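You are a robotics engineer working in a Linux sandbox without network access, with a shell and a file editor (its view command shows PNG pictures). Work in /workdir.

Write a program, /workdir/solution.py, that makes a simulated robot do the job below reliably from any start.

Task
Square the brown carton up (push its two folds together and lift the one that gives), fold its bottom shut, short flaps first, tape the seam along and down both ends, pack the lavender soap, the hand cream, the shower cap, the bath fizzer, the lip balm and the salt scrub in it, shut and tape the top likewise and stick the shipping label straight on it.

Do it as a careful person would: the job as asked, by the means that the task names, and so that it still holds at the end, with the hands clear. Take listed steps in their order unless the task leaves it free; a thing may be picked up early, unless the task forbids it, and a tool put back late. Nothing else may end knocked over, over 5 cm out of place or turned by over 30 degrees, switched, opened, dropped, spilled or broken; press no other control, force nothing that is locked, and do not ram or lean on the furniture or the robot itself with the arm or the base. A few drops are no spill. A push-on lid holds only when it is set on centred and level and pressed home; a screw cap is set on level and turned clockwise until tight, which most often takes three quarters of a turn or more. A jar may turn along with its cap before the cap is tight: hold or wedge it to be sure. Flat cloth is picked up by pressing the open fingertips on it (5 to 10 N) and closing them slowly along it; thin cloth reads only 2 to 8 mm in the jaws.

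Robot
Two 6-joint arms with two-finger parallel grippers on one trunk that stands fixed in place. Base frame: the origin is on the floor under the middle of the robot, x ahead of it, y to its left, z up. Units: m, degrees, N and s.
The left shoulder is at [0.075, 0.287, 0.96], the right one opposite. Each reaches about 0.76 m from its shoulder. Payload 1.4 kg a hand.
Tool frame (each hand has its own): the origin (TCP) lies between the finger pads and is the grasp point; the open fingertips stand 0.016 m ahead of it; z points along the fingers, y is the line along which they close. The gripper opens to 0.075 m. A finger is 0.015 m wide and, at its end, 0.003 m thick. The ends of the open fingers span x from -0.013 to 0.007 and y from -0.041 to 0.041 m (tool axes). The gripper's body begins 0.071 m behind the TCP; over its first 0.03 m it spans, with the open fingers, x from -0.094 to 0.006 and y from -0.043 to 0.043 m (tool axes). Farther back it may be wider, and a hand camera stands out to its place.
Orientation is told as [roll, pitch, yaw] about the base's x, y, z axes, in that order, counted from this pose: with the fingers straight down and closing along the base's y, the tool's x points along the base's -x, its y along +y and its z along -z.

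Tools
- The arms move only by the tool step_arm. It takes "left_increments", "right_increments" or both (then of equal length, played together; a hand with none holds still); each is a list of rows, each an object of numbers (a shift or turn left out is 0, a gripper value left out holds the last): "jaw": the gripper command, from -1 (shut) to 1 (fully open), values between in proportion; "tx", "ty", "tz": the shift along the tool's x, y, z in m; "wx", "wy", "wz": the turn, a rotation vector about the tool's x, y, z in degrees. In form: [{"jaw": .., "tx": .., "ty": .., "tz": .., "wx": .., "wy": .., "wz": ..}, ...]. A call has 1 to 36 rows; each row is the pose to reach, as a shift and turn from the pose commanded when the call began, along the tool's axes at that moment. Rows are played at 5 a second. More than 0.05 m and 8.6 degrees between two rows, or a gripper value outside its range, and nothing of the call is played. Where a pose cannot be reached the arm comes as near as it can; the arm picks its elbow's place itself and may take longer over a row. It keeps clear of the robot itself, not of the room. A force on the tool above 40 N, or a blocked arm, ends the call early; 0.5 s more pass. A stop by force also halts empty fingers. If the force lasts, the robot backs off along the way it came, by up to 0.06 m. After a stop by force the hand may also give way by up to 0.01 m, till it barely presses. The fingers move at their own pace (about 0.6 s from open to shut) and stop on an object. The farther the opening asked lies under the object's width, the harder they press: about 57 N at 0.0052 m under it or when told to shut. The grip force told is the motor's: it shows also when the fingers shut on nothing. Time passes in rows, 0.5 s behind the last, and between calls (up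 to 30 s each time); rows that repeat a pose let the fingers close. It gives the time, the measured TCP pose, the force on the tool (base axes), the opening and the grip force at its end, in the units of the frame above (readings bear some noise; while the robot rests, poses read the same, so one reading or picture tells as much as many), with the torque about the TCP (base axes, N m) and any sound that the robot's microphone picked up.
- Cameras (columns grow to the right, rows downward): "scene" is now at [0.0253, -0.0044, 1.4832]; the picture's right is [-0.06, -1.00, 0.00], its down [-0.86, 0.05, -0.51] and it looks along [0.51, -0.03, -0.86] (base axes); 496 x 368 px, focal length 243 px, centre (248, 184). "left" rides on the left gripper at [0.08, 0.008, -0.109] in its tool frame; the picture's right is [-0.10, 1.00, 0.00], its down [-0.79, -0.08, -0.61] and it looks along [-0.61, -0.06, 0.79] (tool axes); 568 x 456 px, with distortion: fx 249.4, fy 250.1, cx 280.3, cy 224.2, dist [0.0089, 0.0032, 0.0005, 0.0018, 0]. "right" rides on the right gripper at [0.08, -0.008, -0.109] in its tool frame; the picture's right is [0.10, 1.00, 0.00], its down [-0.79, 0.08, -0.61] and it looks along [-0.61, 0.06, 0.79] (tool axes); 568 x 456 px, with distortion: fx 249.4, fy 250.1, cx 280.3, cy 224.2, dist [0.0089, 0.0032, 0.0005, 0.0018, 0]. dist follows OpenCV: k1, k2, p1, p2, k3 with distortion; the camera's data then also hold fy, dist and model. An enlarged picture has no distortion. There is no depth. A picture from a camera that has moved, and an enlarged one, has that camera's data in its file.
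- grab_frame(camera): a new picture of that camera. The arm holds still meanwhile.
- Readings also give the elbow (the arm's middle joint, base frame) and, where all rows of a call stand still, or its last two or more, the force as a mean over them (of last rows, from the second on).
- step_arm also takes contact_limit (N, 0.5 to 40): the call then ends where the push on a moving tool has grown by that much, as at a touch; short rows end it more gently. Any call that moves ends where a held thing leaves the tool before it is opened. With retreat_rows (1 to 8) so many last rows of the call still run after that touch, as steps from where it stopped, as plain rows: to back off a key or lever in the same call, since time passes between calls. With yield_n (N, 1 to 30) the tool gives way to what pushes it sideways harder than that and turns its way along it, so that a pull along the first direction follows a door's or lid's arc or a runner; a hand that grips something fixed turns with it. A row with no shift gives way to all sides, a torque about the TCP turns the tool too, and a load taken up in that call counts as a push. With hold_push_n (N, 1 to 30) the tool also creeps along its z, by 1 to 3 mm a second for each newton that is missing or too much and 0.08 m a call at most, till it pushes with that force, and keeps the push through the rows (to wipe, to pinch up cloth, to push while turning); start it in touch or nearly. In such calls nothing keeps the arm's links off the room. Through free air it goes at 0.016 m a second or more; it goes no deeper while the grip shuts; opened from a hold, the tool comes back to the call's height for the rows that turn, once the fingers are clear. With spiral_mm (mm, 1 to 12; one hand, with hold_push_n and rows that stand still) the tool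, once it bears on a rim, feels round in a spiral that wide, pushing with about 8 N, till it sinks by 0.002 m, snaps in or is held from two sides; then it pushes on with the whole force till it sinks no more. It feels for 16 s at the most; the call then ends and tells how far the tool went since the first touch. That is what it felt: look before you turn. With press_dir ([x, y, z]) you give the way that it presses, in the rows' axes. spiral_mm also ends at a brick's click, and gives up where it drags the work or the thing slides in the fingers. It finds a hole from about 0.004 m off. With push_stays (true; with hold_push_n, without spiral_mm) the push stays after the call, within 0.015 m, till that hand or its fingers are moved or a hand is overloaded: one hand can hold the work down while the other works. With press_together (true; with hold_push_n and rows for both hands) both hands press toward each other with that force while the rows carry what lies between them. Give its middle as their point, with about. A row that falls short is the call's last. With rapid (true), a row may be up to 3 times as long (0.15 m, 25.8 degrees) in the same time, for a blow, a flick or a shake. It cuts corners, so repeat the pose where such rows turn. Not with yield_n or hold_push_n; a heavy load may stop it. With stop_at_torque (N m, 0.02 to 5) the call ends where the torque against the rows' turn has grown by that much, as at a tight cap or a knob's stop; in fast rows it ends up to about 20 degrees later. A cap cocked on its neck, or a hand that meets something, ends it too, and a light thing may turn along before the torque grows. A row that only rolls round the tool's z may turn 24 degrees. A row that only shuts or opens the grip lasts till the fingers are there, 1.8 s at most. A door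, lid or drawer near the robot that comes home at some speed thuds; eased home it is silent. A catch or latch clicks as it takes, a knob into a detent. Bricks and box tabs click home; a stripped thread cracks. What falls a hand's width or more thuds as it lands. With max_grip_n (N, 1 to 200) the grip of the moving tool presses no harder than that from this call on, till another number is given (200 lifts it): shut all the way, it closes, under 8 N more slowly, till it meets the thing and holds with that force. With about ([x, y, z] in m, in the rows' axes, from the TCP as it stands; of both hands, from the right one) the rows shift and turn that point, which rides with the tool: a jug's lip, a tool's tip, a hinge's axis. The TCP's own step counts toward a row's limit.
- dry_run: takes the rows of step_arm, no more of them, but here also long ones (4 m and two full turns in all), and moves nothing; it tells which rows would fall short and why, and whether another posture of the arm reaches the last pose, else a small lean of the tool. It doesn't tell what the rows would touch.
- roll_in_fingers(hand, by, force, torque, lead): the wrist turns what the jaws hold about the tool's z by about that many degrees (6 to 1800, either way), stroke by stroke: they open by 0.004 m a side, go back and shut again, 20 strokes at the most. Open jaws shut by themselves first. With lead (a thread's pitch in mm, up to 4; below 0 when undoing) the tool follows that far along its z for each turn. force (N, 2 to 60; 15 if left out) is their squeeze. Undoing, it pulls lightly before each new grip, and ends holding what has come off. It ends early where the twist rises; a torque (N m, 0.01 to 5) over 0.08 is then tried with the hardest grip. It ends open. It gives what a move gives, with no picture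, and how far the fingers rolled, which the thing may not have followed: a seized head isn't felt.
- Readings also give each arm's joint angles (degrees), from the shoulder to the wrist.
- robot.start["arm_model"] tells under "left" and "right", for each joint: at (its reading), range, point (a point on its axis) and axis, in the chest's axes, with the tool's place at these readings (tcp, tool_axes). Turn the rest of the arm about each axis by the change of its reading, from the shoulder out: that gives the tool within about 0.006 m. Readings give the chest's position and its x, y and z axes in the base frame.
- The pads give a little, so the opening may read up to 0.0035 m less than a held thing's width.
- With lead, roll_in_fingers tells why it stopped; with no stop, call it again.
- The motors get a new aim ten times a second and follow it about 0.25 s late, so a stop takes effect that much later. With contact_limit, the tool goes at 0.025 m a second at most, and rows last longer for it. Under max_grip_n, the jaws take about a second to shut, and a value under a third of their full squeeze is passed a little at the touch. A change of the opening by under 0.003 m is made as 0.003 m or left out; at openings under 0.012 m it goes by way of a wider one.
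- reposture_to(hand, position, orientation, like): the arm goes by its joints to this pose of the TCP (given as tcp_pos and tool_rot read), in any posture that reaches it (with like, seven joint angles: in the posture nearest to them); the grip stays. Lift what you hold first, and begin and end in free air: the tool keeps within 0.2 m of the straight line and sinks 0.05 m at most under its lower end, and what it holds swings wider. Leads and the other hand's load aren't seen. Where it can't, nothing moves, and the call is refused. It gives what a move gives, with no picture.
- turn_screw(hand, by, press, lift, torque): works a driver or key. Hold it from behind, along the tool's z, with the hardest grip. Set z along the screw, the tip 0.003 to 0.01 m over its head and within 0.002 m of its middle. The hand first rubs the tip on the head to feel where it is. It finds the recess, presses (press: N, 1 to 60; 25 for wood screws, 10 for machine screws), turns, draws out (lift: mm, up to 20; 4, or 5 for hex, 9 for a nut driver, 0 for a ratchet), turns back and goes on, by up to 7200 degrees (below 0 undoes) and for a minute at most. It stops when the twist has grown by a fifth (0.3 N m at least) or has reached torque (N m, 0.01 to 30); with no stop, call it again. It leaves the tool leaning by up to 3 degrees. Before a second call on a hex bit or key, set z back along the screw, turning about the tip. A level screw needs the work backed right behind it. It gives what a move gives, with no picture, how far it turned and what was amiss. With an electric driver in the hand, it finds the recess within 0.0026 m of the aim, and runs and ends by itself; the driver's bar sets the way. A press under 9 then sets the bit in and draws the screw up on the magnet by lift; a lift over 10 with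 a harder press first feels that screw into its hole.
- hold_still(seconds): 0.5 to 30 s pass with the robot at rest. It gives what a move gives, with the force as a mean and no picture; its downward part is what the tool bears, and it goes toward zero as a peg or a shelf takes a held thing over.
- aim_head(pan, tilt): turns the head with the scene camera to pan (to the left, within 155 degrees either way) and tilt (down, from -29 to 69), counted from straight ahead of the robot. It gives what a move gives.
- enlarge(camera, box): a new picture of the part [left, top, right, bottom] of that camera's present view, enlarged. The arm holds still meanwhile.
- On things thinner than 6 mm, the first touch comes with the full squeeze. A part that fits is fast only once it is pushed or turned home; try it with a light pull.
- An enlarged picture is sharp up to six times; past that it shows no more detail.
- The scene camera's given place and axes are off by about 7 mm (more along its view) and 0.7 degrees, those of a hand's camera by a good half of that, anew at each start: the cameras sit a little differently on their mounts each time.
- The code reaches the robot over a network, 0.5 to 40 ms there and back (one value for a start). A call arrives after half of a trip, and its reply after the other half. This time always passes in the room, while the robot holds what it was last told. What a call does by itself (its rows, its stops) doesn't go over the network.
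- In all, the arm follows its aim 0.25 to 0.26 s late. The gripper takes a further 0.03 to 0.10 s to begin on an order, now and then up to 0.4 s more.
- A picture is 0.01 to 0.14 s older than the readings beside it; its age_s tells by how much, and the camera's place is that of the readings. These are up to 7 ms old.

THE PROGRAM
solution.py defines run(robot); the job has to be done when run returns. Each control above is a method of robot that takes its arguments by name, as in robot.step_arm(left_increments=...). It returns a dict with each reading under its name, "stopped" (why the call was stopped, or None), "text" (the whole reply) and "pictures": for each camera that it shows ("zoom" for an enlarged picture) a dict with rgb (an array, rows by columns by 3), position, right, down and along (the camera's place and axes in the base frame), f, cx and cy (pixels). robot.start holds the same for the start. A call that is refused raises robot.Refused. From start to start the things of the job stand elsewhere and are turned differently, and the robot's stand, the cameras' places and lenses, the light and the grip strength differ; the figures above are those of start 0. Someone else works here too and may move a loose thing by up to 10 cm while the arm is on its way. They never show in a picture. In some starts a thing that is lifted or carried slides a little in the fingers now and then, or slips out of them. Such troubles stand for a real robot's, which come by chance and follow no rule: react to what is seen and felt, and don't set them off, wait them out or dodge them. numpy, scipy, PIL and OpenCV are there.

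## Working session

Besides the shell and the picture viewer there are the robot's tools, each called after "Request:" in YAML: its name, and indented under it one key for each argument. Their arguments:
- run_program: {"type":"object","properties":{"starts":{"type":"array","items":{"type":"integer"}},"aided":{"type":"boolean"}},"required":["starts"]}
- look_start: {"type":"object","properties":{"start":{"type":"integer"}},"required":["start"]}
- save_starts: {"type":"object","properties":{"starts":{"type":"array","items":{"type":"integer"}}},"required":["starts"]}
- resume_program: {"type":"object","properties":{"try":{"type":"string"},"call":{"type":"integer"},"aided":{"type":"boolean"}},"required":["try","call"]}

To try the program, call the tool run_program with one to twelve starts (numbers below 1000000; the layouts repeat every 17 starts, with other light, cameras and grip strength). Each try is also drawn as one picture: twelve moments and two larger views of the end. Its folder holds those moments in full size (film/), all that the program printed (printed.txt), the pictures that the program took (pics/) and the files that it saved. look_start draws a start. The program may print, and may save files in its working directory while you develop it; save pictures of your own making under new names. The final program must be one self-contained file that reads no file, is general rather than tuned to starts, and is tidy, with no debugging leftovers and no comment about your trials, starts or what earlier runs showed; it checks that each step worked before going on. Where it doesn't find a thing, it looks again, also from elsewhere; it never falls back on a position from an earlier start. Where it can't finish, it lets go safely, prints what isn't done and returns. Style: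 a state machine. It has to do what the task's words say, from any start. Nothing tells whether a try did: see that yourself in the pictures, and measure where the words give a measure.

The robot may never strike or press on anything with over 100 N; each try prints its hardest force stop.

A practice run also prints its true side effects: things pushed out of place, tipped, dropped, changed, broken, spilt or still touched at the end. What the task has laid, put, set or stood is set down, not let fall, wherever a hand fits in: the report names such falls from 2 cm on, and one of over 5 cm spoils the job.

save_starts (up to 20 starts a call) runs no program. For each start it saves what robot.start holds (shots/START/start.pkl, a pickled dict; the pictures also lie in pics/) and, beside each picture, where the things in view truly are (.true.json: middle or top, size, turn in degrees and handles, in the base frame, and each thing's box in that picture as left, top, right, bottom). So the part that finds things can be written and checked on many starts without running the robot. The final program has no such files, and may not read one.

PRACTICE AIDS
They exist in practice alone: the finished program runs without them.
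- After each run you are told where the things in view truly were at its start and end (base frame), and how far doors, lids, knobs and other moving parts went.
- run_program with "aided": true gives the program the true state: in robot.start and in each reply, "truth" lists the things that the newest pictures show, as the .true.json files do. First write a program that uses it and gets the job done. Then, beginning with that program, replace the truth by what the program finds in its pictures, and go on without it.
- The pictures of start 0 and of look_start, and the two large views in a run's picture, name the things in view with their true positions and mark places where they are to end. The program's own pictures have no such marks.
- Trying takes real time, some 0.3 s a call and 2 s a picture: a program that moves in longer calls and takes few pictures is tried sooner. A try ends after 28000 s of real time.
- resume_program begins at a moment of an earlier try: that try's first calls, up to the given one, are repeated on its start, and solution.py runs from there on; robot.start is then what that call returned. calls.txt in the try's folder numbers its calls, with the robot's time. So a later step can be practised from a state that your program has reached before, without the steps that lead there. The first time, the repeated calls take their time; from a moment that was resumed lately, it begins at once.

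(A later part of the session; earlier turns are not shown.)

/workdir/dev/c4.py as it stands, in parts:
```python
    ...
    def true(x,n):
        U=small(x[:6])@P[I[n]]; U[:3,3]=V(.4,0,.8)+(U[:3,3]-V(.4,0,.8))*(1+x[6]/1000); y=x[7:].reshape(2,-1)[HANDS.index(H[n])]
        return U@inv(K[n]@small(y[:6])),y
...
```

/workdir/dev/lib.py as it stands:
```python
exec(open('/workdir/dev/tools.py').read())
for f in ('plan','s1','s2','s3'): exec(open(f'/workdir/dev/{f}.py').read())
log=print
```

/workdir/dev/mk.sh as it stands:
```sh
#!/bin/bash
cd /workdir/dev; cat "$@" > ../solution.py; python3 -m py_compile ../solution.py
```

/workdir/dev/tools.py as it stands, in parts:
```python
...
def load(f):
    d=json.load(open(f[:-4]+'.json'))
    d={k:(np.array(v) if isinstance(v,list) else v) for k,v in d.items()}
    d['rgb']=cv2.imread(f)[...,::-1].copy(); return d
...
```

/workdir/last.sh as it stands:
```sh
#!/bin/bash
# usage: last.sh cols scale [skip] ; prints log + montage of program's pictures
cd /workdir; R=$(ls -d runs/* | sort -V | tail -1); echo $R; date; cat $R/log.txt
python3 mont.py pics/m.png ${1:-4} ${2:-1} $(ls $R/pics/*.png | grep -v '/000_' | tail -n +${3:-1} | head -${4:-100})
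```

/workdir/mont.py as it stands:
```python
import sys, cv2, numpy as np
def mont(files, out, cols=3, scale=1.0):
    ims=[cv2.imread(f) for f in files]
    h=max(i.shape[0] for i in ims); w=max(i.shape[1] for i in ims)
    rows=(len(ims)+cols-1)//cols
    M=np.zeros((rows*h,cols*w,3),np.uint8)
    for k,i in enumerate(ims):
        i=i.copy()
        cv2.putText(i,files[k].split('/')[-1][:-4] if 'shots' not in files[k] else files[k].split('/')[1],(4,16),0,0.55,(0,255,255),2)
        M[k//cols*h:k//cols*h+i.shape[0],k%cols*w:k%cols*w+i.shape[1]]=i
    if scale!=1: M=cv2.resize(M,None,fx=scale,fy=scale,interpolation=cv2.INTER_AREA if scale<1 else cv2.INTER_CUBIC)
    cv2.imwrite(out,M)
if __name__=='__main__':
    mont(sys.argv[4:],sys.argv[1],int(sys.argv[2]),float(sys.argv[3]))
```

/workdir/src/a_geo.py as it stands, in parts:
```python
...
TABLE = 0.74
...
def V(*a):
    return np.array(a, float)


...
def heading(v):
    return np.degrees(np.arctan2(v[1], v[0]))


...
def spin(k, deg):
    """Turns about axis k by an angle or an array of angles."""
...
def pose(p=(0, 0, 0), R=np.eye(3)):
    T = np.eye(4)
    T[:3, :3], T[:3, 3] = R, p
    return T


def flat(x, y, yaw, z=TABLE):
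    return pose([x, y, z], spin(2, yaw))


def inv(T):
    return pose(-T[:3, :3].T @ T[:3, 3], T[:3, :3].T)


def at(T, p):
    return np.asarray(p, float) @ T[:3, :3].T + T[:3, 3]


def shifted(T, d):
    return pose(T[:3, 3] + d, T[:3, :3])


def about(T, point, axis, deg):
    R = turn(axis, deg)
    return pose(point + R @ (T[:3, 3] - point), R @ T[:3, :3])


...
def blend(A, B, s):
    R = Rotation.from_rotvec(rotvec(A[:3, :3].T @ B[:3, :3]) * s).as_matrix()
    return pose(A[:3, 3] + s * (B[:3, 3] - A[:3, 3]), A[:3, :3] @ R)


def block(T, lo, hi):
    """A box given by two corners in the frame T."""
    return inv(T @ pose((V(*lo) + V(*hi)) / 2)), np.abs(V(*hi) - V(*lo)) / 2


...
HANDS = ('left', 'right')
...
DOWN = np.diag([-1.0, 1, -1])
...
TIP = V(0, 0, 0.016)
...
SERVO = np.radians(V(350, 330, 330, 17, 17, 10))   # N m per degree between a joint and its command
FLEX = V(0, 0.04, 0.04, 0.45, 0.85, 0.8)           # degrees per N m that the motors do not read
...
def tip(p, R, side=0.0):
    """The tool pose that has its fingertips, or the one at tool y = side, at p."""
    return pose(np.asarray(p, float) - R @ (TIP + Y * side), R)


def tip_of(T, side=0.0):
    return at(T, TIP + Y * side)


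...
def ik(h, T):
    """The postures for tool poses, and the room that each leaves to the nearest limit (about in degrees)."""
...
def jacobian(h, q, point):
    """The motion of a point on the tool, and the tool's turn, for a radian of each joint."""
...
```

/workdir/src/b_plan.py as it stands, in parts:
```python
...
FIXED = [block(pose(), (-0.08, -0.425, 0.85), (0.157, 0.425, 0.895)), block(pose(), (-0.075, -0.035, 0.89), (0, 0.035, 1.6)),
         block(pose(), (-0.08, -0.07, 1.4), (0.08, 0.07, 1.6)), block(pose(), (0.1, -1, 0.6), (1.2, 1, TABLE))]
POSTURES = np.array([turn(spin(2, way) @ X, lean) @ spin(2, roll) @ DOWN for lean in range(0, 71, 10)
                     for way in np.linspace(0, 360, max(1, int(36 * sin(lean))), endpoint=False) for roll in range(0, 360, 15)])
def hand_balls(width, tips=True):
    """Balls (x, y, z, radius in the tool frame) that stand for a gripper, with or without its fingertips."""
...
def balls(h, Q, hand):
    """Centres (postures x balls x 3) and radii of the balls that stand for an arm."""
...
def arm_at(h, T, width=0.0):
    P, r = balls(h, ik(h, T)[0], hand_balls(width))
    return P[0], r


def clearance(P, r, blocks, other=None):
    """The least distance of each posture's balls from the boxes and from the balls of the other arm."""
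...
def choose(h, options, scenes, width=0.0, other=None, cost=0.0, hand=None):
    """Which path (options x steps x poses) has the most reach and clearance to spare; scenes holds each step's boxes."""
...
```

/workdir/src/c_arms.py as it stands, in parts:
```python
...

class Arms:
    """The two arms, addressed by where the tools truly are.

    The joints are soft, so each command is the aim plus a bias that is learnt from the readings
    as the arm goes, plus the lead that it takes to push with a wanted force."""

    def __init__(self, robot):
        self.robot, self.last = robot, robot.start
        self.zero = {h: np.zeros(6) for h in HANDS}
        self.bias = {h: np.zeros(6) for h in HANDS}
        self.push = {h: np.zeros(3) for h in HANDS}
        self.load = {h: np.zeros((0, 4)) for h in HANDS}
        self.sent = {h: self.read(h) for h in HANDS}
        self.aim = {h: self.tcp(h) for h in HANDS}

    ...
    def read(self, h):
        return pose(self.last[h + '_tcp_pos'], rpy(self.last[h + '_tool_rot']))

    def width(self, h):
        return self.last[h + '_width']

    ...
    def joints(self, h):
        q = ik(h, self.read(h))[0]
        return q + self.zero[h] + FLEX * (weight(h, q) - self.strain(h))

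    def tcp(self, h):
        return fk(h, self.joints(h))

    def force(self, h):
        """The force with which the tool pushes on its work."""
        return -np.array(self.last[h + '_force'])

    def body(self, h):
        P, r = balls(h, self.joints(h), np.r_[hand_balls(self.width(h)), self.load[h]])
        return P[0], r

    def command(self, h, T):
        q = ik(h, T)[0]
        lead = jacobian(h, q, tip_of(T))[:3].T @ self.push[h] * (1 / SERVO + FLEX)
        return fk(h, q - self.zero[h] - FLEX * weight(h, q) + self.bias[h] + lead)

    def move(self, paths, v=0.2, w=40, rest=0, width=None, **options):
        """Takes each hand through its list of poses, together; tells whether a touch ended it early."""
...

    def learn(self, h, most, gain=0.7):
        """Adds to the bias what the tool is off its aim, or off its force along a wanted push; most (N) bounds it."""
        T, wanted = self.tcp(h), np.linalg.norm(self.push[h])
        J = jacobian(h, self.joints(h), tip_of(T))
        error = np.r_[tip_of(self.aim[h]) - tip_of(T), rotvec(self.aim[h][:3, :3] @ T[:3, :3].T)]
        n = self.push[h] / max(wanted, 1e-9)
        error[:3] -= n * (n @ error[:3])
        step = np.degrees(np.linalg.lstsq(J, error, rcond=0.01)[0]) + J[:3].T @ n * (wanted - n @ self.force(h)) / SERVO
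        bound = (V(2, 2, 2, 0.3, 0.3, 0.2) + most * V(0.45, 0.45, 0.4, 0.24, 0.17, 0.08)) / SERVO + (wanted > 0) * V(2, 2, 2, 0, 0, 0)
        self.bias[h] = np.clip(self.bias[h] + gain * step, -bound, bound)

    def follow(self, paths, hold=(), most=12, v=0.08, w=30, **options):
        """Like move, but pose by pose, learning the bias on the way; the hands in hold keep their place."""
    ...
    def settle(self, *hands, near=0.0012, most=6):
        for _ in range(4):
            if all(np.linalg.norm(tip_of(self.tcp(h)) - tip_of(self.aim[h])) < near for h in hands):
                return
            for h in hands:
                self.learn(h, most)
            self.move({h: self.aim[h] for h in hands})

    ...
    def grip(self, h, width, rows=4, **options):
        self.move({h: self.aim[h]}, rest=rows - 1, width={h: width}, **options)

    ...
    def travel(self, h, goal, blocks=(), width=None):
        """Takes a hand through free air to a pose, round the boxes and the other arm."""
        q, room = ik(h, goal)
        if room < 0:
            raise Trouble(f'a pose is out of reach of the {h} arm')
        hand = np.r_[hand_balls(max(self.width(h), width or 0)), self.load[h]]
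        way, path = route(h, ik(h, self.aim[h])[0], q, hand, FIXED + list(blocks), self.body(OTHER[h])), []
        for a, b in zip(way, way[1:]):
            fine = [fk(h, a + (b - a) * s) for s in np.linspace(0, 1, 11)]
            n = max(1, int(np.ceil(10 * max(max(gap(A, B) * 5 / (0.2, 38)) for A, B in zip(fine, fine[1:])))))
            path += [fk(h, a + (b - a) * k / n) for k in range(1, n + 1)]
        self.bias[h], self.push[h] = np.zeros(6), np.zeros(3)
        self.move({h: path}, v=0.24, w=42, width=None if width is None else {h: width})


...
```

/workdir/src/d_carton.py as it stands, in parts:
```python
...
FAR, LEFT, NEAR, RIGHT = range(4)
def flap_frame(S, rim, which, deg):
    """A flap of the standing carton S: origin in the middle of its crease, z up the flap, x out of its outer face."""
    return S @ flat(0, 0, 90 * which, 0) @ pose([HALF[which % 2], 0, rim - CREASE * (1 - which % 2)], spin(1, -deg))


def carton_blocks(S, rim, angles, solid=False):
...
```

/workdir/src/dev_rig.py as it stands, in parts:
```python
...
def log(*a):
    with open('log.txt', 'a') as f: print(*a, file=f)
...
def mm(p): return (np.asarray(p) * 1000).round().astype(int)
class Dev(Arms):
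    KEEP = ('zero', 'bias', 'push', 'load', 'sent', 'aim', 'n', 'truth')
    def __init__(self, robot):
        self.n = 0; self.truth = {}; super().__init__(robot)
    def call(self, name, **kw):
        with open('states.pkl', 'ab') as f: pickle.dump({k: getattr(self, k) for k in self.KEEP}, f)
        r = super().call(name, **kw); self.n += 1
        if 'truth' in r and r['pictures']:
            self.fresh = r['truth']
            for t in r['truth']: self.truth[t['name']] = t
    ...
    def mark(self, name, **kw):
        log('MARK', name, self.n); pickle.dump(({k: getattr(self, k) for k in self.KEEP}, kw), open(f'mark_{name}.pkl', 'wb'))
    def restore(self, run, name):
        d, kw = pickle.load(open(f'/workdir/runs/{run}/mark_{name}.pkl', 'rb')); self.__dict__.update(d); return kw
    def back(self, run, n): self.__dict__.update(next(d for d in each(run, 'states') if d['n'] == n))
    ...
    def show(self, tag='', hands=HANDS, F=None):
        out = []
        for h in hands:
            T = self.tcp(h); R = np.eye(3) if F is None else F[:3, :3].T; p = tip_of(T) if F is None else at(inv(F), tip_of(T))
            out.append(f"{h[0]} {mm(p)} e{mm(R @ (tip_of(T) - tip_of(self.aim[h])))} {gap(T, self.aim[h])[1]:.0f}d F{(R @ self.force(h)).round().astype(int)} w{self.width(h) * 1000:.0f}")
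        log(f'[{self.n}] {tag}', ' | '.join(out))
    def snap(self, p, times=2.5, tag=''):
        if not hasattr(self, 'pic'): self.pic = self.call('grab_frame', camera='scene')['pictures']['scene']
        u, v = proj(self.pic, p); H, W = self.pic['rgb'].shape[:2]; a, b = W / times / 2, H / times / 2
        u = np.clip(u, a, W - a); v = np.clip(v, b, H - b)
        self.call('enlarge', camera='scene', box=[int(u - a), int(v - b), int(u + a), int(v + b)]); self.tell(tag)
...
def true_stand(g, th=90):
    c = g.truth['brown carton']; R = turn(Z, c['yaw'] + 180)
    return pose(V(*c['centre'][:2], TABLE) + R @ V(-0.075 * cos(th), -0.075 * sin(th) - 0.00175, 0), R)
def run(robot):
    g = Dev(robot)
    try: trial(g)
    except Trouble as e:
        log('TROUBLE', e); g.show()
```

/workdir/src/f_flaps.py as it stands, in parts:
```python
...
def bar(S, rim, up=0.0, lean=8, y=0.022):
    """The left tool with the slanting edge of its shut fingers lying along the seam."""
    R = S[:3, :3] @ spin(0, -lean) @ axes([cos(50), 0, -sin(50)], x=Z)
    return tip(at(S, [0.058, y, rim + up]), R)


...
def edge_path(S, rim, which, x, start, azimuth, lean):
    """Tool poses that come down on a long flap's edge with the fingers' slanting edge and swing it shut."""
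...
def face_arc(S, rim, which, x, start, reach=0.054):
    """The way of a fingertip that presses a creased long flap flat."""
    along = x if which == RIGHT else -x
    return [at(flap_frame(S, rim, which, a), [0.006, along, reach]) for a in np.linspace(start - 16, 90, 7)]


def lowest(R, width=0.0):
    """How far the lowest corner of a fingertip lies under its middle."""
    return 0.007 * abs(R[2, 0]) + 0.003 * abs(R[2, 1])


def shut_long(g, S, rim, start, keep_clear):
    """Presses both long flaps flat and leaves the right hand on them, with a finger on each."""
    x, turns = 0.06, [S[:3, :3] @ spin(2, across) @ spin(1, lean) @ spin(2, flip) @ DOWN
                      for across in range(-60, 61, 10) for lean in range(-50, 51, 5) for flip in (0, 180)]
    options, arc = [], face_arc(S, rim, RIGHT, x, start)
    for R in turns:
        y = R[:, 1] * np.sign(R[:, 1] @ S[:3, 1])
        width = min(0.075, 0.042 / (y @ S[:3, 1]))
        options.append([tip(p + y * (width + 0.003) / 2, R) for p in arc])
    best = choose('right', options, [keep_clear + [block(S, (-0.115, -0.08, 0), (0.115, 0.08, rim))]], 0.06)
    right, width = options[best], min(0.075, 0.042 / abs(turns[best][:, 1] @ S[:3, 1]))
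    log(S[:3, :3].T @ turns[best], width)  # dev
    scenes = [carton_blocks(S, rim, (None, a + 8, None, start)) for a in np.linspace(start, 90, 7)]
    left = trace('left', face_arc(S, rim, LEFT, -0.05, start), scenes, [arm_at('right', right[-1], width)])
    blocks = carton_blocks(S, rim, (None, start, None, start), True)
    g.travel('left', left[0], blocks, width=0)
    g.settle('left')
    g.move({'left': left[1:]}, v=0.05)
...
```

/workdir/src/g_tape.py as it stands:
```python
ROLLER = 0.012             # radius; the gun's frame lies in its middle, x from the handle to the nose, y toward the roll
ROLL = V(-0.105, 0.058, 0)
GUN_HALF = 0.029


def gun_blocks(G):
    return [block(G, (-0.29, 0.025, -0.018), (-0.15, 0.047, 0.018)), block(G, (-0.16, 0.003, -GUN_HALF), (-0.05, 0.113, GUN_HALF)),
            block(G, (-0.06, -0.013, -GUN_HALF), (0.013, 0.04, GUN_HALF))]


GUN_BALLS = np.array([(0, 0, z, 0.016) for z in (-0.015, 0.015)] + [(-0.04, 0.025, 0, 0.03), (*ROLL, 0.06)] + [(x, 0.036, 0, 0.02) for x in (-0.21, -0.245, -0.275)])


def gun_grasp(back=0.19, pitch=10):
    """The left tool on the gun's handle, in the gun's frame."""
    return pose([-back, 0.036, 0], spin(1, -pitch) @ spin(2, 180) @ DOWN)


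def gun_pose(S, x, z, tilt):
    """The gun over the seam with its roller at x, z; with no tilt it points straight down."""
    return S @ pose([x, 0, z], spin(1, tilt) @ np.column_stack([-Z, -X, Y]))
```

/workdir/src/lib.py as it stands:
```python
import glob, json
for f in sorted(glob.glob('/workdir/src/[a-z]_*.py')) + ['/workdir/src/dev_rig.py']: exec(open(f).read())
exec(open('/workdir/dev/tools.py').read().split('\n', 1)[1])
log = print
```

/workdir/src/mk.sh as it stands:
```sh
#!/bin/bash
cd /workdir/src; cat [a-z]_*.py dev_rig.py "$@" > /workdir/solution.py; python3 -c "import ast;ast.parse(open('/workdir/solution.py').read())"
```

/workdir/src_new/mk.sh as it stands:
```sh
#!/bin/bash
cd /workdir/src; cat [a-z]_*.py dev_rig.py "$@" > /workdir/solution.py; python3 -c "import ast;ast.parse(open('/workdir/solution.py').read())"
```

```bash
cd /workdir/src; cat > /tmp/o.py <<'E'
exec(open('/workdir/src/lib.py').read()); log=lambda *a:0
def best(h,options,blocks,width,other,last=False):
    Q,room=ik(h,np.asarray(options)); room=room.min(1); ok=np.argsort(-room)[:max(5,(room>3).sum())][:500]
    if last: Q=Q[:,-1:]
    ap=np.min([clearance(*balls(h,Q[ok,k],hand_balls(width,False)),blocks,other) for k in range(Q.shape[1])],0)
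    cl=np.min([clearance(*balls(h,Q[ok,k],hand_balls(width,False)),FIXED+BOX) for k in range(Q.shape[1])],0)
    i=np.minimum(np.minimum(room[ok]/15,ap/.025),cl/.008).argmax(); return f'{room[ok][i]:3.0f}/{min(ap[i]*1000,99):<3.0f}'
rim=.176
print('x y yaw | tape | hold side bar L1 L2')
for xc in (.35,.41):
 for yc in (0,.05,.1):
  for yaw in (0,12,24,36):
    S=flat(xc,yc,yaw); BOX=[block(S,(-.115,-.08,0),(.115,.08,rim))]
    out=[]
    for r in (.176,.1045):
      path=[(-0.1255,r-0.05,0),(-0.1255,r+0.015,0),(-0.03,r+0.015,0),(0.03,r+.015,25),(0.1255,r+0.015,58),(0.1255,r-0.055,58),(0.135,r-0.06,35)]
      rm=[ik('left',np.array([gun_pose(S,*p)@gun_grasp(.19,pitch) for p in path]))[1].min() for pitch in (-10,0,10,20)]
      out.append(' '.join(f'{v:3.0f}' for v in rm))
    G=gun_pose(S,-0.03,rim+.015,0); O=arm_at('left',G@gun_grasp(),.02); G0=gun_pose(S,-0.1255,rim-.05,0); opts=[]
    for across in range(0,61,10):
      for lean in range(-50,1,5):
        for flip in (0,180):
          R=S[:3,:3]@spin(2,across)@spin(1,lean)@spin(2,flip)@DOWN; y=R[:,1]*np.sign(R[:,1]@S[:3,1]); w=min(.075,.042/(y@S[:3,1]))
          opts.append([tip(p+y*(w+.003)/2,R) for p in face_arc(S,rim,RIGHT,.075,33)[::6]])
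    hold=best('right',opts,gun_blocks(G)+gun_blocks(G0),.065,O,True)
    side=best('right',[[tip(at(S,[0.0,-.058,rim+.005]),R)] for R in POSTURES],[block(S,(-.3,-.029,rim+.03),(.4,.1,.6))],0,None)
    keys=[(x,az,lean) for x in (.05,.08) for az in range(-60,61,10) for lean in range(-30,31,15)]
    BOX=[]
    L1=best('right',[edge_path(S,rim,RIGHT,x,0,az,lean)[0:9:4] for x,az,lean in keys],[],0,arm_at('left',bar(S,rim)))
    L2=best('left',[edge_path(S,rim,LEFT,x-.05,0,az,lean)[0:12:5] for x,az,lean in keys],[],0,None)
    print(xc,yc,yaw,'|',*[o+' |' for o in out],hold,side,f"{ik('left',bar(S,rim))[1]:3.0f}",L1,L2)
E
time python3 /tmp/o.py
```

```text
x y yaw | tape | hold side bar L1 L2
0.35 0 0 |   5  -5 -28 -61 | -14  -1 -21 -54 |  15/19   41/42  -14  21/38   29/99 
0.35 0 12 |  12  12  -3 -32 |  -7   9   3 -24 |  18/6    41/41    1  21/41   30/99 
0.35 0 24 |  18  25  17  -4 |  -5  15  17   4 |  25/-1   33/41   18  23/36   33/99 
0.35 0 36 |  19  32  24  17 |  -3  22  24  17 |  23/-5   31/31   35  16/32   24/99 
0.35 0.05 0 |   5  -2 -42 -63 | -24   1 -35 -57 |  12/18   44/42  -19  22/36   29/99 
0.35 0.05 12 |   6  12  -7 -40 |  -8   2  -0 -33 |   9/12   44/41   -4  18/28   30/99 
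0.35 0.05 24 |  10  18  12 -11 |  -6   6  12  -3 |  18/0    33/41   12  21/33   31/99 
0.35 0.05 36 |  16  24  18  13 |  -6  13  18  13 |  16/-5   31/40   29  14/32   33/99 
0.35 0.1 0 | -15  -0 -54 -64 | -69  -1 -48 -58 |   8/12   47/42  -26  25/33   29/99 
0.35 0.1 12 |   3   7 -21 -47 | -12  -3 -14 -41 |   6/12   47/41  -11  15/26   29/99 
0.35 0.1 24 |   4  13   7 -24 |  -9  -1   7 -16 |   9/2    29/41    5  18/26   30/99 
0.35 0.1 36 |   8  17  12   4 |  -7   4  12  10 |   8/-5   41/38   22  10/32   31/99 
0.41 0 0 | -14 -24 -50 -81 | -15 -20 -43 -75 |   8/14   40/42  -21  20/26   30/99 
0.41 0 12 |   2  -8 -23 -52 |  -7  -4 -17 -45 |  11/1    36/41   -7  12/20   31/99 
0.41 0 24 |  21  11  -2 -22 |  -3  15   4 -15 |  10/-5   32/40    9  16/32   32/99 
0.41 0 36 |  23  31  19   3 |   0  24  24  11 |  22/-8   30/23   25  11/18   29/99 
0.41 0.05 0 | -12 -21 -64 -83 | -29 -17 -57 -77 |   7/12   38/42  -26  20/27   28/99 
0.41 0.05 12 |   4  -6 -26 -60 | -12  -2 -20 -53 |  10/4    34/41  -12  15/18   29/99 
0.41 0.05 24 |  15  11  -4 -30 |  -6  12   3 -22 |   4/-1   30/40    3  14/26   31/99 
0.41 0.05 36 |  21  27  17  -2 |  -3  18  19   6 |  16/-8   27/37   20  15/12   32/99 
0.41 0.1 0 | -31 -20 -73 -83 | -65 -16 -68 -78 |   4/8    34/42  -32  18/30   29/99 
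0.41 0.1 12 |   4  -6 -39 -66 | -20  -2 -33 -60 |   8/-0   29/41  -18   9/18   29/99 
0.41 0.1 24 |   9   9  -8 -41 |  -9   5  -2 -33 |   9/-5   25/40   -4  10/19   30/99 
0.41 0.1 36 |  13  21  13 -11 |  -6  10  14  -3 |   9/-8   23/38   12  10/12   32/99 
real	0m5.677s
user	0m5.770s
sys	0m0.092s
```

```bash
cd /workdir/src; cat > /tmp/o2.py <<'E'
exec(open('/workdir/src/lib.py').read()); log=lambda *a:0
rim=.176
for S in (flat(.38,.02,28),flat(.41,.03,30)):
 for xr,al in ((-.03,0),(-.07,0),(-.07,-15)):
  G=gun_pose(S,xr,rim+.015,al); O=arm_at('left',G@gun_grasp(),.02); G0=gun_pose(S,-0.1255,rim-.05,0); res=[]
  for x in (.05,.08):
    for across in range(0,71,5):
      for lean in range(-60,1,5):
        for flip in (0,180):
          R=S[:3,:3]@spin(2,across)@spin(1,lean)@spin(2,flip)@DOWN; y=R[:,1]*np.sign(R[:,1]@S[:3,1]); w=min(.075,.036/(y@S[:3,1]))
          T=np.array([tip(p+y*(w+.003)/2,R) for p in face_arc(S,rim,RIGHT,x,33,.057)[::6]]); Q,room=ik('right',T)
          if room.min()<5: continue
          P,r=balls('right',Q[-1:],hand_balls(w,False))
          if clearance(P,r,[block(S,(-.115,-.08,0),(.115,.08,rim))])[0]<.008: continue
          c=clearance(P.transpose(1,0,2),r[:,None],gun_blocks(G)+gun_blocks(G0)); a=clearance(P,r,[],O)[0]
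          res.append((room.min(),c.min()*1000,c.argmin(),a*1000,x*1000,across,lean,flip))
  res.sort(key=lambda r:-min(r[0]/15,r[1]/20,r[3]/25)); print(xr,al); print(np.array(res[:3]).round())
E
time python3 /tmp/o2.py
```

```text
-0.03 0
[[ 16.   5.   8.  17.  80.  50. -35.   0.]
 [ 23.   3.   8.  10.  80.  45. -40.   0.]
 [ 21.   3.  51.  15.  80.  50. -40.   0.]]
-0.07 0
[[ 30.  31.  39.  40.  80.  55. -50.   0.]
 [ 25.  32.   7.  39.  80.  55. -45.   0.]
 [ 36.  29.  39.  45.  80.  55. -55.   0.]]
-0.07 -15
[[ 33.  43.   6.  57.  80.  50. -50.   0.]
 [ 30.  41.  39.  64.  80.  55. -50.   0.]
 [ 39.  39.   8.  56.  80.  50. -55.   0.]]
-0.03 0
[[ 11.   3.  51.  14.  80.  50. -40.   0.]
 [  5.   2.   7.  16.  80.  50. -35.   0.]
 [ 13.   0.   8.   8.  80.  45. -40.   0.]]
-0.07 0
[[ 25.  29.  39.  43.  80.  55. -55.   0.]
 [ 33.  27.  51.  44.  80.  50. -60.   0.]
 [ 30.  26.  39.  50.  80.  55. -60.   0.]]
-0.07 -15
[[ 28.  37.   8.  51.  80.  50. -55.   0.]
 [ 33.  35.   8.  52.  80.  50. -60.   0.]
 [ 30.  34.  39.  60.  80.  55. -60.   0.]]
real	0m2.056s
user	0m2.202s
sys	0m0.052s
```

```bash
cd /workdir/src
python3 - <<'E'
s=open('c_arms.py').read()
s=s.replace("""        self.load = {h: np.zeros((0, 4)) for h in HANDS}
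""","""        self.load = dict.fromkeys(HANDS, EMPTY)
""")
s=s.replace("""class Arms:""","""class Load:
    \"\"\"What a hand holds, in its tool frame: balls that stand for it, its mass and middle, and the point that does the work.\"\"\"

    def __init__(self, balls=np.zeros((0, 4)), mass=0.0, middle=TIP, point=TIP):
        self.balls, self.mass, self.middle, self.point = balls, mass, middle, point


EMPTY = Load()


class Arms:""")
s=s.replace("return -np.array(self.last[h + '_force'])","return -np.array(self.last[h + '_force']) - 9.81 * self.load[h].mass * Z")
s=s.replace("np.r_[hand_balls(self.width(h)), self.load[h]]","np.r_[hand_balls(self.width(h)), self.load[h].balls]")
s=s.replace("width or 0)), self.load[h]]","width or 0)), self.load[h].balls]")
s=s.replace("""        q = ik(h, T)[0]
        lead = jacobian(h, q, tip_of(T))[:3].T @ self.push[h] * (1 / SERVO + FLEX)
""","""        q, load = ik(h, T)[0], self.load[h]
        torque = jacobian(h, q, at(T, load.point))[:3].T @ self.push[h] + 9.81 * load.mass * jacobian(h, q, at(T, load.middle))[2]
        lead = torque * (1 / SERVO + FLEX)
""")
s=s.replace("""        J = jacobian(h, self.joints(h), tip_of(T))
        error = np.r_[tip_of(self.aim[h]) - tip_of(T), rotvec""","""        J = jacobian(h, self.joints(h), at(T, self.load[h].point))
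        error = np.r_[self.error(h), rotvec""")
s=s.replace("""    def learn(self""","""    def error(self, h):
        return at(self.aim[h], self.load[h].point) - at(self.tcp(h), self.load[h].point)

    def learn(self""")
s=s.replace("np.linalg.norm(tip_of(self.tcp(h)) - tip_of(self.aim[h])) < near","np.linalg.norm(self.error(h)) < near")
open('c_arms.py','w').write(s)
s=open('dev_rig.py').read()
s=s.replace("KEEP = ('zero', 'bias', 'push', 'load', 'sent', 'aim', 'n', 'truth')","KEEP = ('zero', 'bias', 'push', 'sent', 'aim', 'n', 'truth')")
s=s.replace("self.__dict__.update(d); return kw","d.pop('load', 0); self.__dict__.update(d); return kw")
s=s.replace("p = tip_of(T) if F is None else at(inv(F), tip_of(T))","p = at(T, self.load[h].point); p = p if F is None else at(inv(F), p)").replace("e{mm(R @ (tip_of(T) - tip_of(self.aim[h])))}","e{mm(-R @ self.error(h))}")
s=s.replace("def run(robot)","""def true_gun(g):
    t = g.truth['tape gun']; return flat(*t['centre'][:2], t['yaw'], TABLE + GUN_HALF) @ pose([0.136, -0.053, 0])
def run(robot)""")
open('dev_rig.py','w').write(s)
s=open('f_flaps.py').read()
s=s.replace("""    x, turns = 0.06, [S[:3, :3] @ spin(2, across) @ spin(1, lean) @ spin(2, flip) @ DOWN
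                      for across in range(-60, 61, 10) for lean in range(-50, 51, 5) for flip in (0, 180)]
    options, arc = [], face_arc(S, rim, RIGHT, x, start)
""","""    turns = [S[:3, :3] @ spin(2, across) @ spin(1, lean) @ DOWN for across in range(30, 56, 5) for lean in range(-50, -19, 5)]
    options, arc = [], face_arc(S, rim, RIGHT, 0.055, start) + 0.004 * Z
""")
s=s.replace("best = choose('right', options, [keep_clear + [block(S, (-0.115, -0.08, 0), (0.115, 0.08, rim))]], 0.06)","best = choose('right', options, [[block(S, (-0.115, -0.08, 0), (0.115, 0.08, rim))]], 0.06, keep_clear)")
s=s.replace("return [at(flap_frame(S, rim, which, a), [0.006, along, reach]) for a in np.linspace(start - 16, 90, 7)]","return np.array([at(flap_frame(S, rim, which, a), [0.006, along, reach]) for a in np.linspace(start - 16, 90, 7)])")
a=s.index("def lowest"); b=s.index("def shut_long"); s=s[:a]+s[b:]
open('f_flaps.py','w').write(s)
s=open('g_tape.py').read()
a=s.index("def gun_grasp"); b=s.index("def gun_pose")
s=s[:a]+'''def gun_grasp(roll=180, pitch=0):
    """The left tool on the gun's handle, in the gun's frame; for taping its camera is toward the nose."""
    return pose([-0.18 if roll else -0.235, 0.036, -0.005], spin(1, -pitch) @ spin(2, roll) @ DOWN)


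def gun_load(grasp):
    T = inv(grasp)
    return Load(np.c_[at(T, GUN_BALLS[:, :3]), GUN_BALLS[:, 3]], GUN_MASS, at(T, [-0.11, 0.045, 0]), T[:3, 3])


def take_gun(g, G, grasp, blocks):
    T = G @ grasp
    g.travel('left', shifted(T, 0.07 * Z), blocks + gun_blocks(G), width=0.05)
    g.follow({'left': [shifted(T, 0.035 * Z), T]}, v=0.06)
    g.settle('left')
    g.grip('left', 0, rows=5)
    g.show('gun', ['left'])  # dev
    g.load['left'] = gun_load(grasp)
    g.move({'left': shifted(T, 0.04 * Z)}, v=0.06)


def lay_gun(g, G, grasp):
    T = G @ grasp
    g.follow({'left': [shifted(T, 0.02 * Z), shifted(T, 0.008 * Z)]}, v=0.05)
    g.load['left'], g.bias['left'] = EMPTY, np.zeros(6)
    g.move({'left': T}, v=0.03, rest=1)
    g.grip('left', 0.05)
    g.move({'left': shifted(T, 0.07 * Z)}, v=0.08)


'''+s[b:]
s=s.replace("GUN_HALF = 0.029","GUN_HALF, GUN_MASS = 0.029, 0.3")
open('g_tape.py','w').write(s)
E
cat > x1.py <<'E'
S_=[0]
def trial(g):
    S=g.restore('047_start11','four')['S']; rim=0.176; C=at(S,Z*rim); S_[0]=S
    blocks=carton_blocks(S,rim,(None,48,None,31),True)
    g.travel('left',pose([0.25,0.25,1.02],DOWN),blocks); g.snap(V(.4,.5,.77)); log([k for k in g.truth]); G=true_gun(g); log(g.truth['tape gun'])
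    take_gun(g,G,gun_grasp(0),blocks); g.call('hold_still',seconds=0.6); g.show('lifted'); log(g.last['left_force'],g.last['left_wrist_torque']); g.snap(V(.4,.5,.77))
    G2=about(G,at(G,ROLL),Z,-55-heading(G[:3,0]))
    g.move({'left':[shifted(blend(G,G2,s),0.03*Z)@gun_grasp(0) for s in (.33,.66,1)]}); lay_gun(g,G2,gun_grasp(0)); g.snap(V(.4,.5,.77))
    g.travel('left',pose([0.25,0.25,1.02],DOWN),blocks); g.snap(V(.4,.5,.77)); G3=true_gun(g); log(G2,G3); g.mark('turned',S=S,G=G3)
    Gs=gun_pose(S,-0.07,rim+.015,0); P,r=balls('left',ik('left',Gs@gun_grasp())[0],np.r_[hand_balls(.02),gun_load(gun_grasp()).balls])
    shut_long(g,S,rim,35,(P[0],r)); g.show('held',F=S); g.snap(C); S=true_stand(g,90); g.mark('held',S=S,G=G3)
    blocks=carton_blocks(S,rim,[None]*4,True)
    take_gun(g,G3,gun_grasp(),blocks); g.call('hold_still',seconds=0.6); g.show('lifted'); log(g.last['left_force'],g.last['left_wrist_torque']); g.snap(V(.4,.5,.77))
    g.travel('left',gun_pose(S,-0.15,rim-0.04,0)@gun_grasp(),blocks); g.show('ready',F=S);  g.settle('left'); g.show('ready',F=S); g.snap(C,1.8); log(g.last['left_force'],g.last['left_wrist_torque']); g.mark('ready',S=S,G=G3)
E
./mk.sh x1.py; python3 - <<'E'
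import json
print([ (t['name'],t) for t in json.load(open('/workdir/runs/009_start11/pics/004_scene.true.json')) if 'tape' in t['name']]) if __import__('os').path.exists('/workdir/runs/009_start11/pics/004_scene.true.json') else 0
import pickle
d=pickle.load(open('/workdir/runs/009_start11/things.pkl','rb')); print([t for t in (d.values() if isinstance(d,dict) else d) if 'tape' in str(t)])
E
```

```text
[]
```

```bash
cd /workdir; python3 - <<'E'
import pickle,glob,json
d=pickle.load(open('/workdir/runs/009_start11/things.pkl','rb')); print(type(d)); 
for t in (d.values() if isinstance(d,dict) else d): 
    if 'carton' not in t['name']: print(t)
E
grep -rn "gun" dev/*.py | head
```

```text
<class 'dict'>
{'name': 'lavender soap', 'centre': [0.336, -0.424, 0.758], 'size': [0.075, 0.048, 0.028], 'yaw': -1.0, 'tilt': 0, 'foot_top_z': [0.744, 0.772]}
{'name': 'hand cream', 'centre': [0.356, -0.34, 0.759], 'size': [0.1, 0.032, 0.03], 'yaw': -7.0, 'tilt': 0, 'foot_top_z': [0.744, 0.774]}
{'name': 'shower cap', 'centre': [0.342, -0.254, 0.757], 'size': [0.06, 0.045, 0.026], 'yaw': -1.0, 'tilt': 0, 'foot_top_z': [0.744, 0.77]}
{'name': 'bath fizzer', 'centre': [0.457, -0.262, 0.762], 'size': [0.042, 0.042, 0.036], 'yaw': -7.0, 'tilt': 0, 'foot_top_z': [0.744, 0.78]}
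{'name': 'lip balm', 'centre': [0.459, -0.347, 0.754], 'size': [0.04, 0.04, 0.02], 'yaw': -4.0, 'tilt': 0, 'foot_top_z': [0.744, 0.764]}
{'name': 'salt scrub', 'centre': [0.441, -0.428, 0.762], 'size': [0.048, 0.048, 0.036], 'yaw': -4.0, 'tilt': 0, 'foot_top_z': [0.744, 0.78]}
{'name': 'shipping label', 'centre': [0.589, 0.221, 0.815], 'size': [0.076, 0.114, 0.0], 'yaw': -99.0, 'tilt': 0, 'foot_top_z': [0.814, 0.816]}
dev/base.py:185:        elif 'tape' in t['name'] and 'gun' not in t['name']: out.append(str({k: v for k, v in t.items() if k != 'box'}))
dev/e1.py:14:    print(g.truth['red tape gun'])
dev/k1.py:4:def gunpose(C,u,w,al):
dev/k1.py:9:  P=np.array([gunpose(np.eye(4),*s) for s in path])
dev/k3.py:3:P=np.array([gunpose(np.eye(4),*s) for s in path])
```

```bash
cd /workdir; grep -l "tape gun" shots/*/pics/*.true.json | head -3; python3 - <<'E'
import glob,json
n=0
for f in sorted(glob.glob('/workdir/shots/*/pics/*.true.json')):
    d=json.load(open(f)); d=d if isinstance(d,list) else d.get('things',d)
    for t in d:
        if 'gun' in t['name'] and n<4: print(f,t); n+=1
names=set()
for f in sorted(glob.glob('/workdir/shots/*/pics/*.true.json')):
    d=json.load(open(f)); d=d if isinstance(d,list) else d.get('things',d)
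    names|={t['name'] for t in d}
print(names)
E
grep -n gun runs/009_start11/*.txt | head
```

```text
{'salt scrub', 'brown carton right top flap', 'lip balm', 'shipping label', 'brown carton back bottom flap', 'brown carton left wall', 'brown carton right wall', 'brown carton front bottom flap', 'brown carton front top flap', 'brown carton back top flap', 'brown carton back wall', 'lavender soap', 'brown carton inside', 'bath fizzer', 'hand cream', 'gift tray', 'shower cap', 'brown carton', 'brown carton right bottom flap', 'brown carton left top flap', 'brown carton left bottom flap'}
```

```bash
cd /workdir; grep -l "gun" runs/*/pics/*.json runs/*/*.txt 2>/dev/null | head; python3 - <<'E'
import glob,pickle
for f in sorted(glob.glob('/workdir/runs/*/truth.pkl')):
    with open(f,'rb') as F:
        got=None
        while True:
            try: d=pickle.load(F)
            except EOFError: break
            for t in d[-1]:
                if 'gun' in t['name']: got=(d[0],d[1],t)
        if got: print(f,got)
E
```

```text
runs/003_start3/printed.txt
/workdir/runs/009_start2/truth.pkl (6, 'enlarge', {'name': 'red tape gun', 'centre': [0.387, 0.587, 0.769], 'size': [0.307, 0.125, 0.058], 'yaw': 5.0, 'tilt': 0, 'foot_top_z': [0.74, 0.798], 'handles': [[0.296, 0.562, 0.769]]})
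/workdir/runs/009_start8/truth.pkl (6, 'enlarge', {'name': 'red tape gun', 'centre': [0.413, 0.464, 0.769], 'size': [0.307, 0.125, 0.058], 'yaw': 10.0, 'tilt': 0, 'foot_top_z': [0.74, 0.798], 'handles': [[0.324, 0.431, 0.769]]})
/workdir/runs/009_start9/truth.pkl (6, 'enlarge', {'name': 'red tape gun', 'centre': [0.386, 0.477, 0.769], 'size': [0.307, 0.125, 0.058], 'yaw': -11.0, 'tilt': 0, 'foot_top_z': [0.74, 0.798], 'handles': [[0.291, 0.478, 0.769]]})
/workdir/runs/015_start11/truth.pkl (38, 'enlarge', {'name': 'red tape gun', 'centre': [0.442, 0.41, 0.769], 'size': [0.307, 0.125, 0.058], 'yaw': 1.0, 'tilt': 0, 'foot_top_z': [0.74, 0.798], 'handles': [[0.349, 0.391, 0.769]]})
/workdir/runs/016_start11/truth.pkl (50, 'enlarge', {'name': 'red tape gun', 'centre': [0.442, 0.41, 0.769], 'size': [0.307, 0.125, 0.058], 'yaw': 1.0, 'tilt': 0, 'foot_top_z': [0.74, 0.798], 'handles': [[0.349, 0.391, 0.769]]})
/workdir/runs/017_start11/truth.pkl (42, 'enlarge', {'name': 'red tape gun', 'centre': [0.458, 0.408, 0.769], 'size': [0.307, 0.125, 0.058], 'yaw': 14.0, 'tilt': 0, 'foot_top_z': [0.74, 0.798], 'handles': [[0.371, 0.369, 0.769]]})
/workdir/runs/018_start11/truth.pkl (35, 'enlarge', {'name': 'red tape gun', 'centre': [0.441, 0.409, 0.769], 'size': [0.307, 0.125, 0.058], 'yaw': 1.0, 'tilt': 0, 'foot_top_z': [0.74, 0.798], 'handles': [[0.348, 0.391, 0.769]]})
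/workdir/runs/023_start11/truth.pkl (47, 'enlarge', {'name': 'red tape gun', 'centre': [0.441, 0.409, 0.769], 'size': [0.307, 0.125, 0.058], 'yaw': 1.0, 'tilt': 0, 'foot_top_z': [0.74, 0.798], 'handles': [[0.348, 0.391, 0.769]]})
/workdir/runs/024_start11/truth.pkl (48, 'enlarge', {'name': 'red tape gun', 'centre': [0.441, 0.409, 0.769], 'size': [0.307, 0.125, 0.058], 'yaw': 1.0, 'tilt': 0, 'foot_top_z': [0.74, 0.798], 'handles': [[0.348, 0.391, 0.769]]})
/workdir/runs/025_start11/truth.pkl (48, 'enlarge', {'name': 'red tape gun', 'centre': [0.441, 0.409, 0.769], 'size': [0.307, 0.125, 0.058], 'yaw': 1.0, 'tilt': 0, 'foot_top_z': [0.74, 0.798], 'handles': [[0.348, 0.391, 0.769]]})
/workdir/runs/027_start11/truth.pkl (48, 'enlarge', {'name': 'red tape gun', 'centre': [0.441, 0.409, 0.769], 'size': [0.307, 0.125, 0.058], 'yaw': 1.0, 'tilt': 0, 'foot_top_z': [0.74, 0.798], 'handles': [[0.348, 0.391, 0.769]]})
/workdir/runs/035_start11/truth.pkl (79, 'grab_frame', {'name': 'red tape gun', 'centre': [0.441, 0.409, 0.769], 'size': [0.307, 0.125, 0.058], 'yaw': 1.0, 'tilt': 0, 'foot_top_z': [0.74, 0.798], 'handles': [[0.348, 0.391, 0.769]]})
/workdir/runs/035_start28/truth.pkl (79, 'grab_frame', {'name': 'red tape gun', 'centre': [0.441, 0.409, 0.769], 'size': [0.307, 0.125, 0.058], 'yaw': 1.0, 'tilt': 0, 'foot_top_z': [0.74, 0.798], 'handles': [[0.348, 0.391, 0.769]]})
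/workdir/runs/036_start0/truth.pkl (43, 'grab_frame', {'name': 'red tape gun', 'centre': [0.497, 0.494, 0.769], 'size': [0.307, 0.125, 0.058], 'yaw': -7.0, 'tilt': 0, 'foot_top_z': [0.74, 0.798], 'handles': [[0.402, 0.489, 0.769]]})
/workdir/runs/036_start1003/truth.pkl (43, 'grab_frame', {'name': 'red tape gun', 'centre': [0.497, 0.494, 0.769], 'size': [0.307, 0.125, 0.058], 'yaw': -7.0, 'tilt': 0, 'foot_top_z': [0.74, 0.798], 'handles': [[0.402, 0.489, 0.769]]})
/workdir/runs/036_start5/truth.pkl (43, 'grab_frame', {'name': 'red tape gun', 'centre': [0.479, 0.47, 0.769], 'size': [0.307, 0.125, 0.058], 'yaw': 0.0, 'tilt': 0, 'foot_top_z': [0.74, 0.798], 'handles': [[0.386, 0.452, 0.769]]})
```

```bash
cd /workdir/src; python3 - <<'E'
s=open('dev_rig.py').read()
s=s.replace("t = g.truth['tape gun']; return","t = g.truth.get('red tape gun', {'centre': [0.441, 0.409], 'yaw': 1}); return")
open('dev_rig.py','w').write(s)
s=open('x1.py').read()
s=s.replace("log([k for k in g.truth]); G=true_gun(g); log(g.truth['tape gun'])","G=true_gun(g)").replace("G2=about(G,at(G,ROLL),Z,-55-heading(G[:3,0]))","G2=flat(0.42,0.46,-55,TABLE+GUN_HALF)@pose(-ROLL)").replace("G3=true_gun(g); log(G2,G3)","G3=G2; log(G2,true_gun(g))")
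open('x1.py','w').write(s)
E
./mk.sh x1.py
```

```text
(no output)
```

Request:
resume_program:
  try: "047_start11"
  call: 174
  aided: true

```text
start 11: the program ran to its end; ended at 306 s after 59 calls; force stops 0; side effects: pc carton back bottom is still touched; pc carton front bottom is still touched; pc gun is still touched; picture: runs/048_start11/film.png
truly, at the start (base frame, m): lavender soap middle [0.336, -0.424, 0.758], turned -1.0 degrees; brown carton inside top [0.382, 0.14, 0.818], turned -79.0 degrees; hand cream middle [0.356, -0.34, 0.759], turned -7.0 degrees; shower cap middle [0.342, -0.254, 0.757], turned -1.0 degrees; bath fizzer middle [0.457, -0.262, 0.762], turned -7.0 degrees; lip balm middle [0.459, -0.347, 0.754], turned -4.0 degrees; salt scrub middle [0.441, -0.428, 0.762], turned -4.0 degrees; shipping label middle [0.589, 0.221, 0.815], turned -99.0 degrees; brown carton front bottom flap middle [0.339, 0.132, 0.742], turned to 0.0 degrees (shut 90.0, open 0.0); brown carton back bottom flap middle [0.367, -0.015, 0.751], turned to 0.0 degrees (shut 90.0, open 0.0); brown carton left bottom flap middle [0.336, 0.167, 0.748], turned to 0.0 degrees (shut 90.0, open 0.0); brown carton right bottom flap middle [0.377, -0.049, 0.744], turned to -0.0 degrees (shut 90.0, open 0.0); gift tray middle [0.391, -0.342, 0.745], turned -4.0 degrees; brown carton back wall middle [0.454, 0.001, 0.751], turned to 178.0 degrees (shut 90.0, open 0.0); brown carton left wall middle [0.419, 0.183, 0.748], turned to 2.0 degrees (shut 90.0, open 0.0); brown carton right wall middle [0.461, -0.034, 0.744], turned to 2.0 degrees (shut 90.0, open 0.0)
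truly, at the end (base frame, m): brown carton middle [0.348, 0.082, 0.866], turned -144.0 degrees; lavender soap middle [0.336, -0.424, 0.758], turned -1.0 degrees; brown carton inside top [0.393, 0.02, 0.911], turned -144.0 degrees; hand cream middle [0.356, -0.34, 0.759], turned -7.0 degrees; shower cap middle [0.342, -0.254, 0.757], turned -1.0 degrees; bath fizzer middle [0.457, -0.262, 0.762], turned -7.0 degrees; lip balm middle [0.459, -0.347, 0.754], turned -4.0 degrees; salt scrub middle [0.441, -0.428, 0.762], turned -4.0 degrees; shipping label middle [0.589, 0.221, 0.815], turned -99.0 degrees; brown carton back bottom flap middle [0.411, -0.015, 0.917], turned to 90.3 degrees (shut 90.0, open 0.0); brown carton left bottom flap middle [0.449, 0.063, 0.913], turned to 90.0 degrees (shut 90.0, open 0.0); brown carton front bottom flap middle [0.37, 0.051, 0.917], turned to 90.3 degrees (shut 90.0, open 0.0); red tape gun middle [0.237, -0.103, 1.022], turned -24.0 degrees; brown carton back wall middle [0.433, -0.045, 0.866], turned to 92.2 degrees (shut 90.0, open 0.0); brown carton right bottom flap middle [0.331, -0.026, 0.913], turned to 90.0 degrees (shut 90.0, open 0.0); brown carton left wall middle [0.481, 0.084, 0.866], turned to 87.8 degrees (shut 90.0, open 0.0)
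truly, parts that move: brown carton front bottom flap turns from 90 (shut) to 0 (open) degrees: 0 at the start, -1 to 90.3 on the way, 90.3 at the end; brown carton back bottom flap turns from 90 (shut) to 0 (open) degrees: 0 at the start, -12.5 to 90.3 on the way, 90.3 at the end; brown carton left bottom flap turns from 90 (shut) to 0 (open) degrees: 0 at the start, 0 to 97.7 on the way, 90 at the end; brown carton right bottom flap turns from 90 (shut) to 0 (open) degrees: -0 at the start, -0 to 103.5 on the way, 90 at the end; brown carton back wall turns from 90 (shut) to 0 (open) degrees: 178 at the start, 90.1 to 178 on the way, 92.2 at the end; brown carton left wall turns from 90 (shut) to 0 (open) degrees: 2 at the start, 2 to 89.9 on the way, 87.8 at the end; brown carton right wall turns from 90 (shut) to 0 (open) degrees: 2 at the start, 2 to 89.9 on the way, 87.8 at the end; brown carton right top flap turns from 90 (shut) to 0 (open) degrees: -0 at the start, -0 to -0 on the way, -0 at the end
```

```bash
cd /workdir; ./last.sh 4 0.8 2
```

```text
runs/048_start11
       [346  85 866]y-146t90 bB=31 bw=92 fB=48 lB=88 rB=87 rw=88
[185] gun l [342 391 748] e[0 1 0] 0d F[0 0 0] w22
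[187] lifted l [575 359 807] e[-3  0 -2] 0d F[-1  0  2] w22 | r [ 352 -299  984] e[2 1 0] 1d F[-1  0 -1] w0
[0.8, 0.0, -5.4] [-0.07, 0.46, -0.01]
       [346  85 866]y-146t90 bB=31 bw=92 fT=1 rB=87 rw=88 {'name': 'red tape gun', 'centre': [0.438, 0.406, 0.807], 'yaw': 1.0, 'tilt': 1, 'foot_top_z': [0.775, 0.839], 'handles': [[0.345, 0.387, 0.808]]}
       [346  85 866]y-146t90 bB=31 bw=92 rB=87 rT=-0 rw=88 {'name': 'red tape gun', 'centre': [0.4, 0.487, 0.769], 'yaw': -55.0, 'tilt': 0, 'foot_top_z': [0.74, 0.798], 'handles': [[0.333, 0.554, 0.769]]}
       [346  85 866]y-146t90 bB=31 bw=92 fB=48 lB=88 rB=87 rw=88
[[ 0.5736  0.8192  0.      0.4327]
 [-0.8192  0.5736  0.      0.3407]
 [ 0.      0.      1.      0.769 ]
 [ 0.      0.      0.      1.    ]] [[ 0.5736  0.8192  0.      0.4346]
 [-0.8192  0.5736  0.      0.3452]
 [ 0.      0.      1.      0.769 ]
 [ 0.      0.      0.      1.    ]]
MARK turned 197
   choose right 28 room 33 clear 21 apart 17
[[-0.4132 -0.766   0.4924]
 [-0.4924  0.6428  0.5868]
 [-0.766   0.     -0.6428]] 0.06534040072813732
   trace left 0.0 50/33 51/33 52/31 53/30 53/26 52/21 51/15
[203] L2 l [-49  21 182] e[1 0 0] 1d F[-1 -2 -7] w0 | r [-210 -245  244] e[2 0 0] 1d F[0 0 0] w0
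       [348  82 866]y-144t90 bB=31 bw=92 fB=90 lB=90 rB=90 rT=-0 rw=88
[212] both l [-49  21 182] e[1 0 0] 0d F[-1 -1 -8] w0 | r [ 29   1 182] e[ 0  1 -4] 1d F[ -1   0 -14] w65
       [348  82 866]y-144t90 bB=90 bw=92 fB=90 lB=90 lw=88 rB=90 rw=88
[216] held l [-50  22 232] e[-1  1 -1] 1d F[0 0 2] w0 | r [ 28   4 182] e[-1  3 -4] 1d F[ -1   0 -15] w65
       [348  82 866]y-144t90 bB=90 bw=92 fB=90 lB=90 lw=88 rB=90 rw=88
MARK held 217
[222] gun l [358 508 748] e[-1 -1  0] 1d F[ 2  1 -3] w22
[224] lifted l [429 342 802] e[-4  2 -7] 2d F[-1 -1  2] w22 | r [409  40 922] e[-3  2 -4] 1d F[  0   0 -14] w65
[1.2, 1.1, -4.6] [0.18, 0.21, 0.01]
       [348  82 866]y-144t90 bB=90 bw=92 fB=90 lB=90 lw=88 rB=90 {'name': 'red tape gun', 'centre': [0.399, 0.489, 0.804], 'yaw': -55.0, 'tilt': 1, 'foot_top_z': [0.772, 0.837], 'handles': [[0.332, 0.556, 0.806]]}
[228] ready l [-147    9  131] e[ 3  9 -5] 2d F[ 0 -3  1] w22 | r [ 25   7 182] e[-1  4 -4] 1d F[  0   0 -14] w65
[232] ready l [-150   -1  137] e[ 0 -1  1] 0d F[2 2 1] w22 | r [ 25   7 182] e[-1  4 -4] 1d F[  0   0 -14] w65
       [348  82 866]y-144t90 bB=90 bw=92 fB=90 lB=90 lw=88 rB=90 {'name': 'red tape gun', 'centre': [0.237, -0.103, 1.022], 'yaw': -24.0, 'tilt': 91, 'foot_top_z': [0.867, 1.177], 'handles': [[0.249, -0.092, 1.116]]}
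[-0.3, -2.4, -3.9] [0.06, -0.04, 0.01]
MARK ready 233
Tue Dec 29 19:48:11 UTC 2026
```

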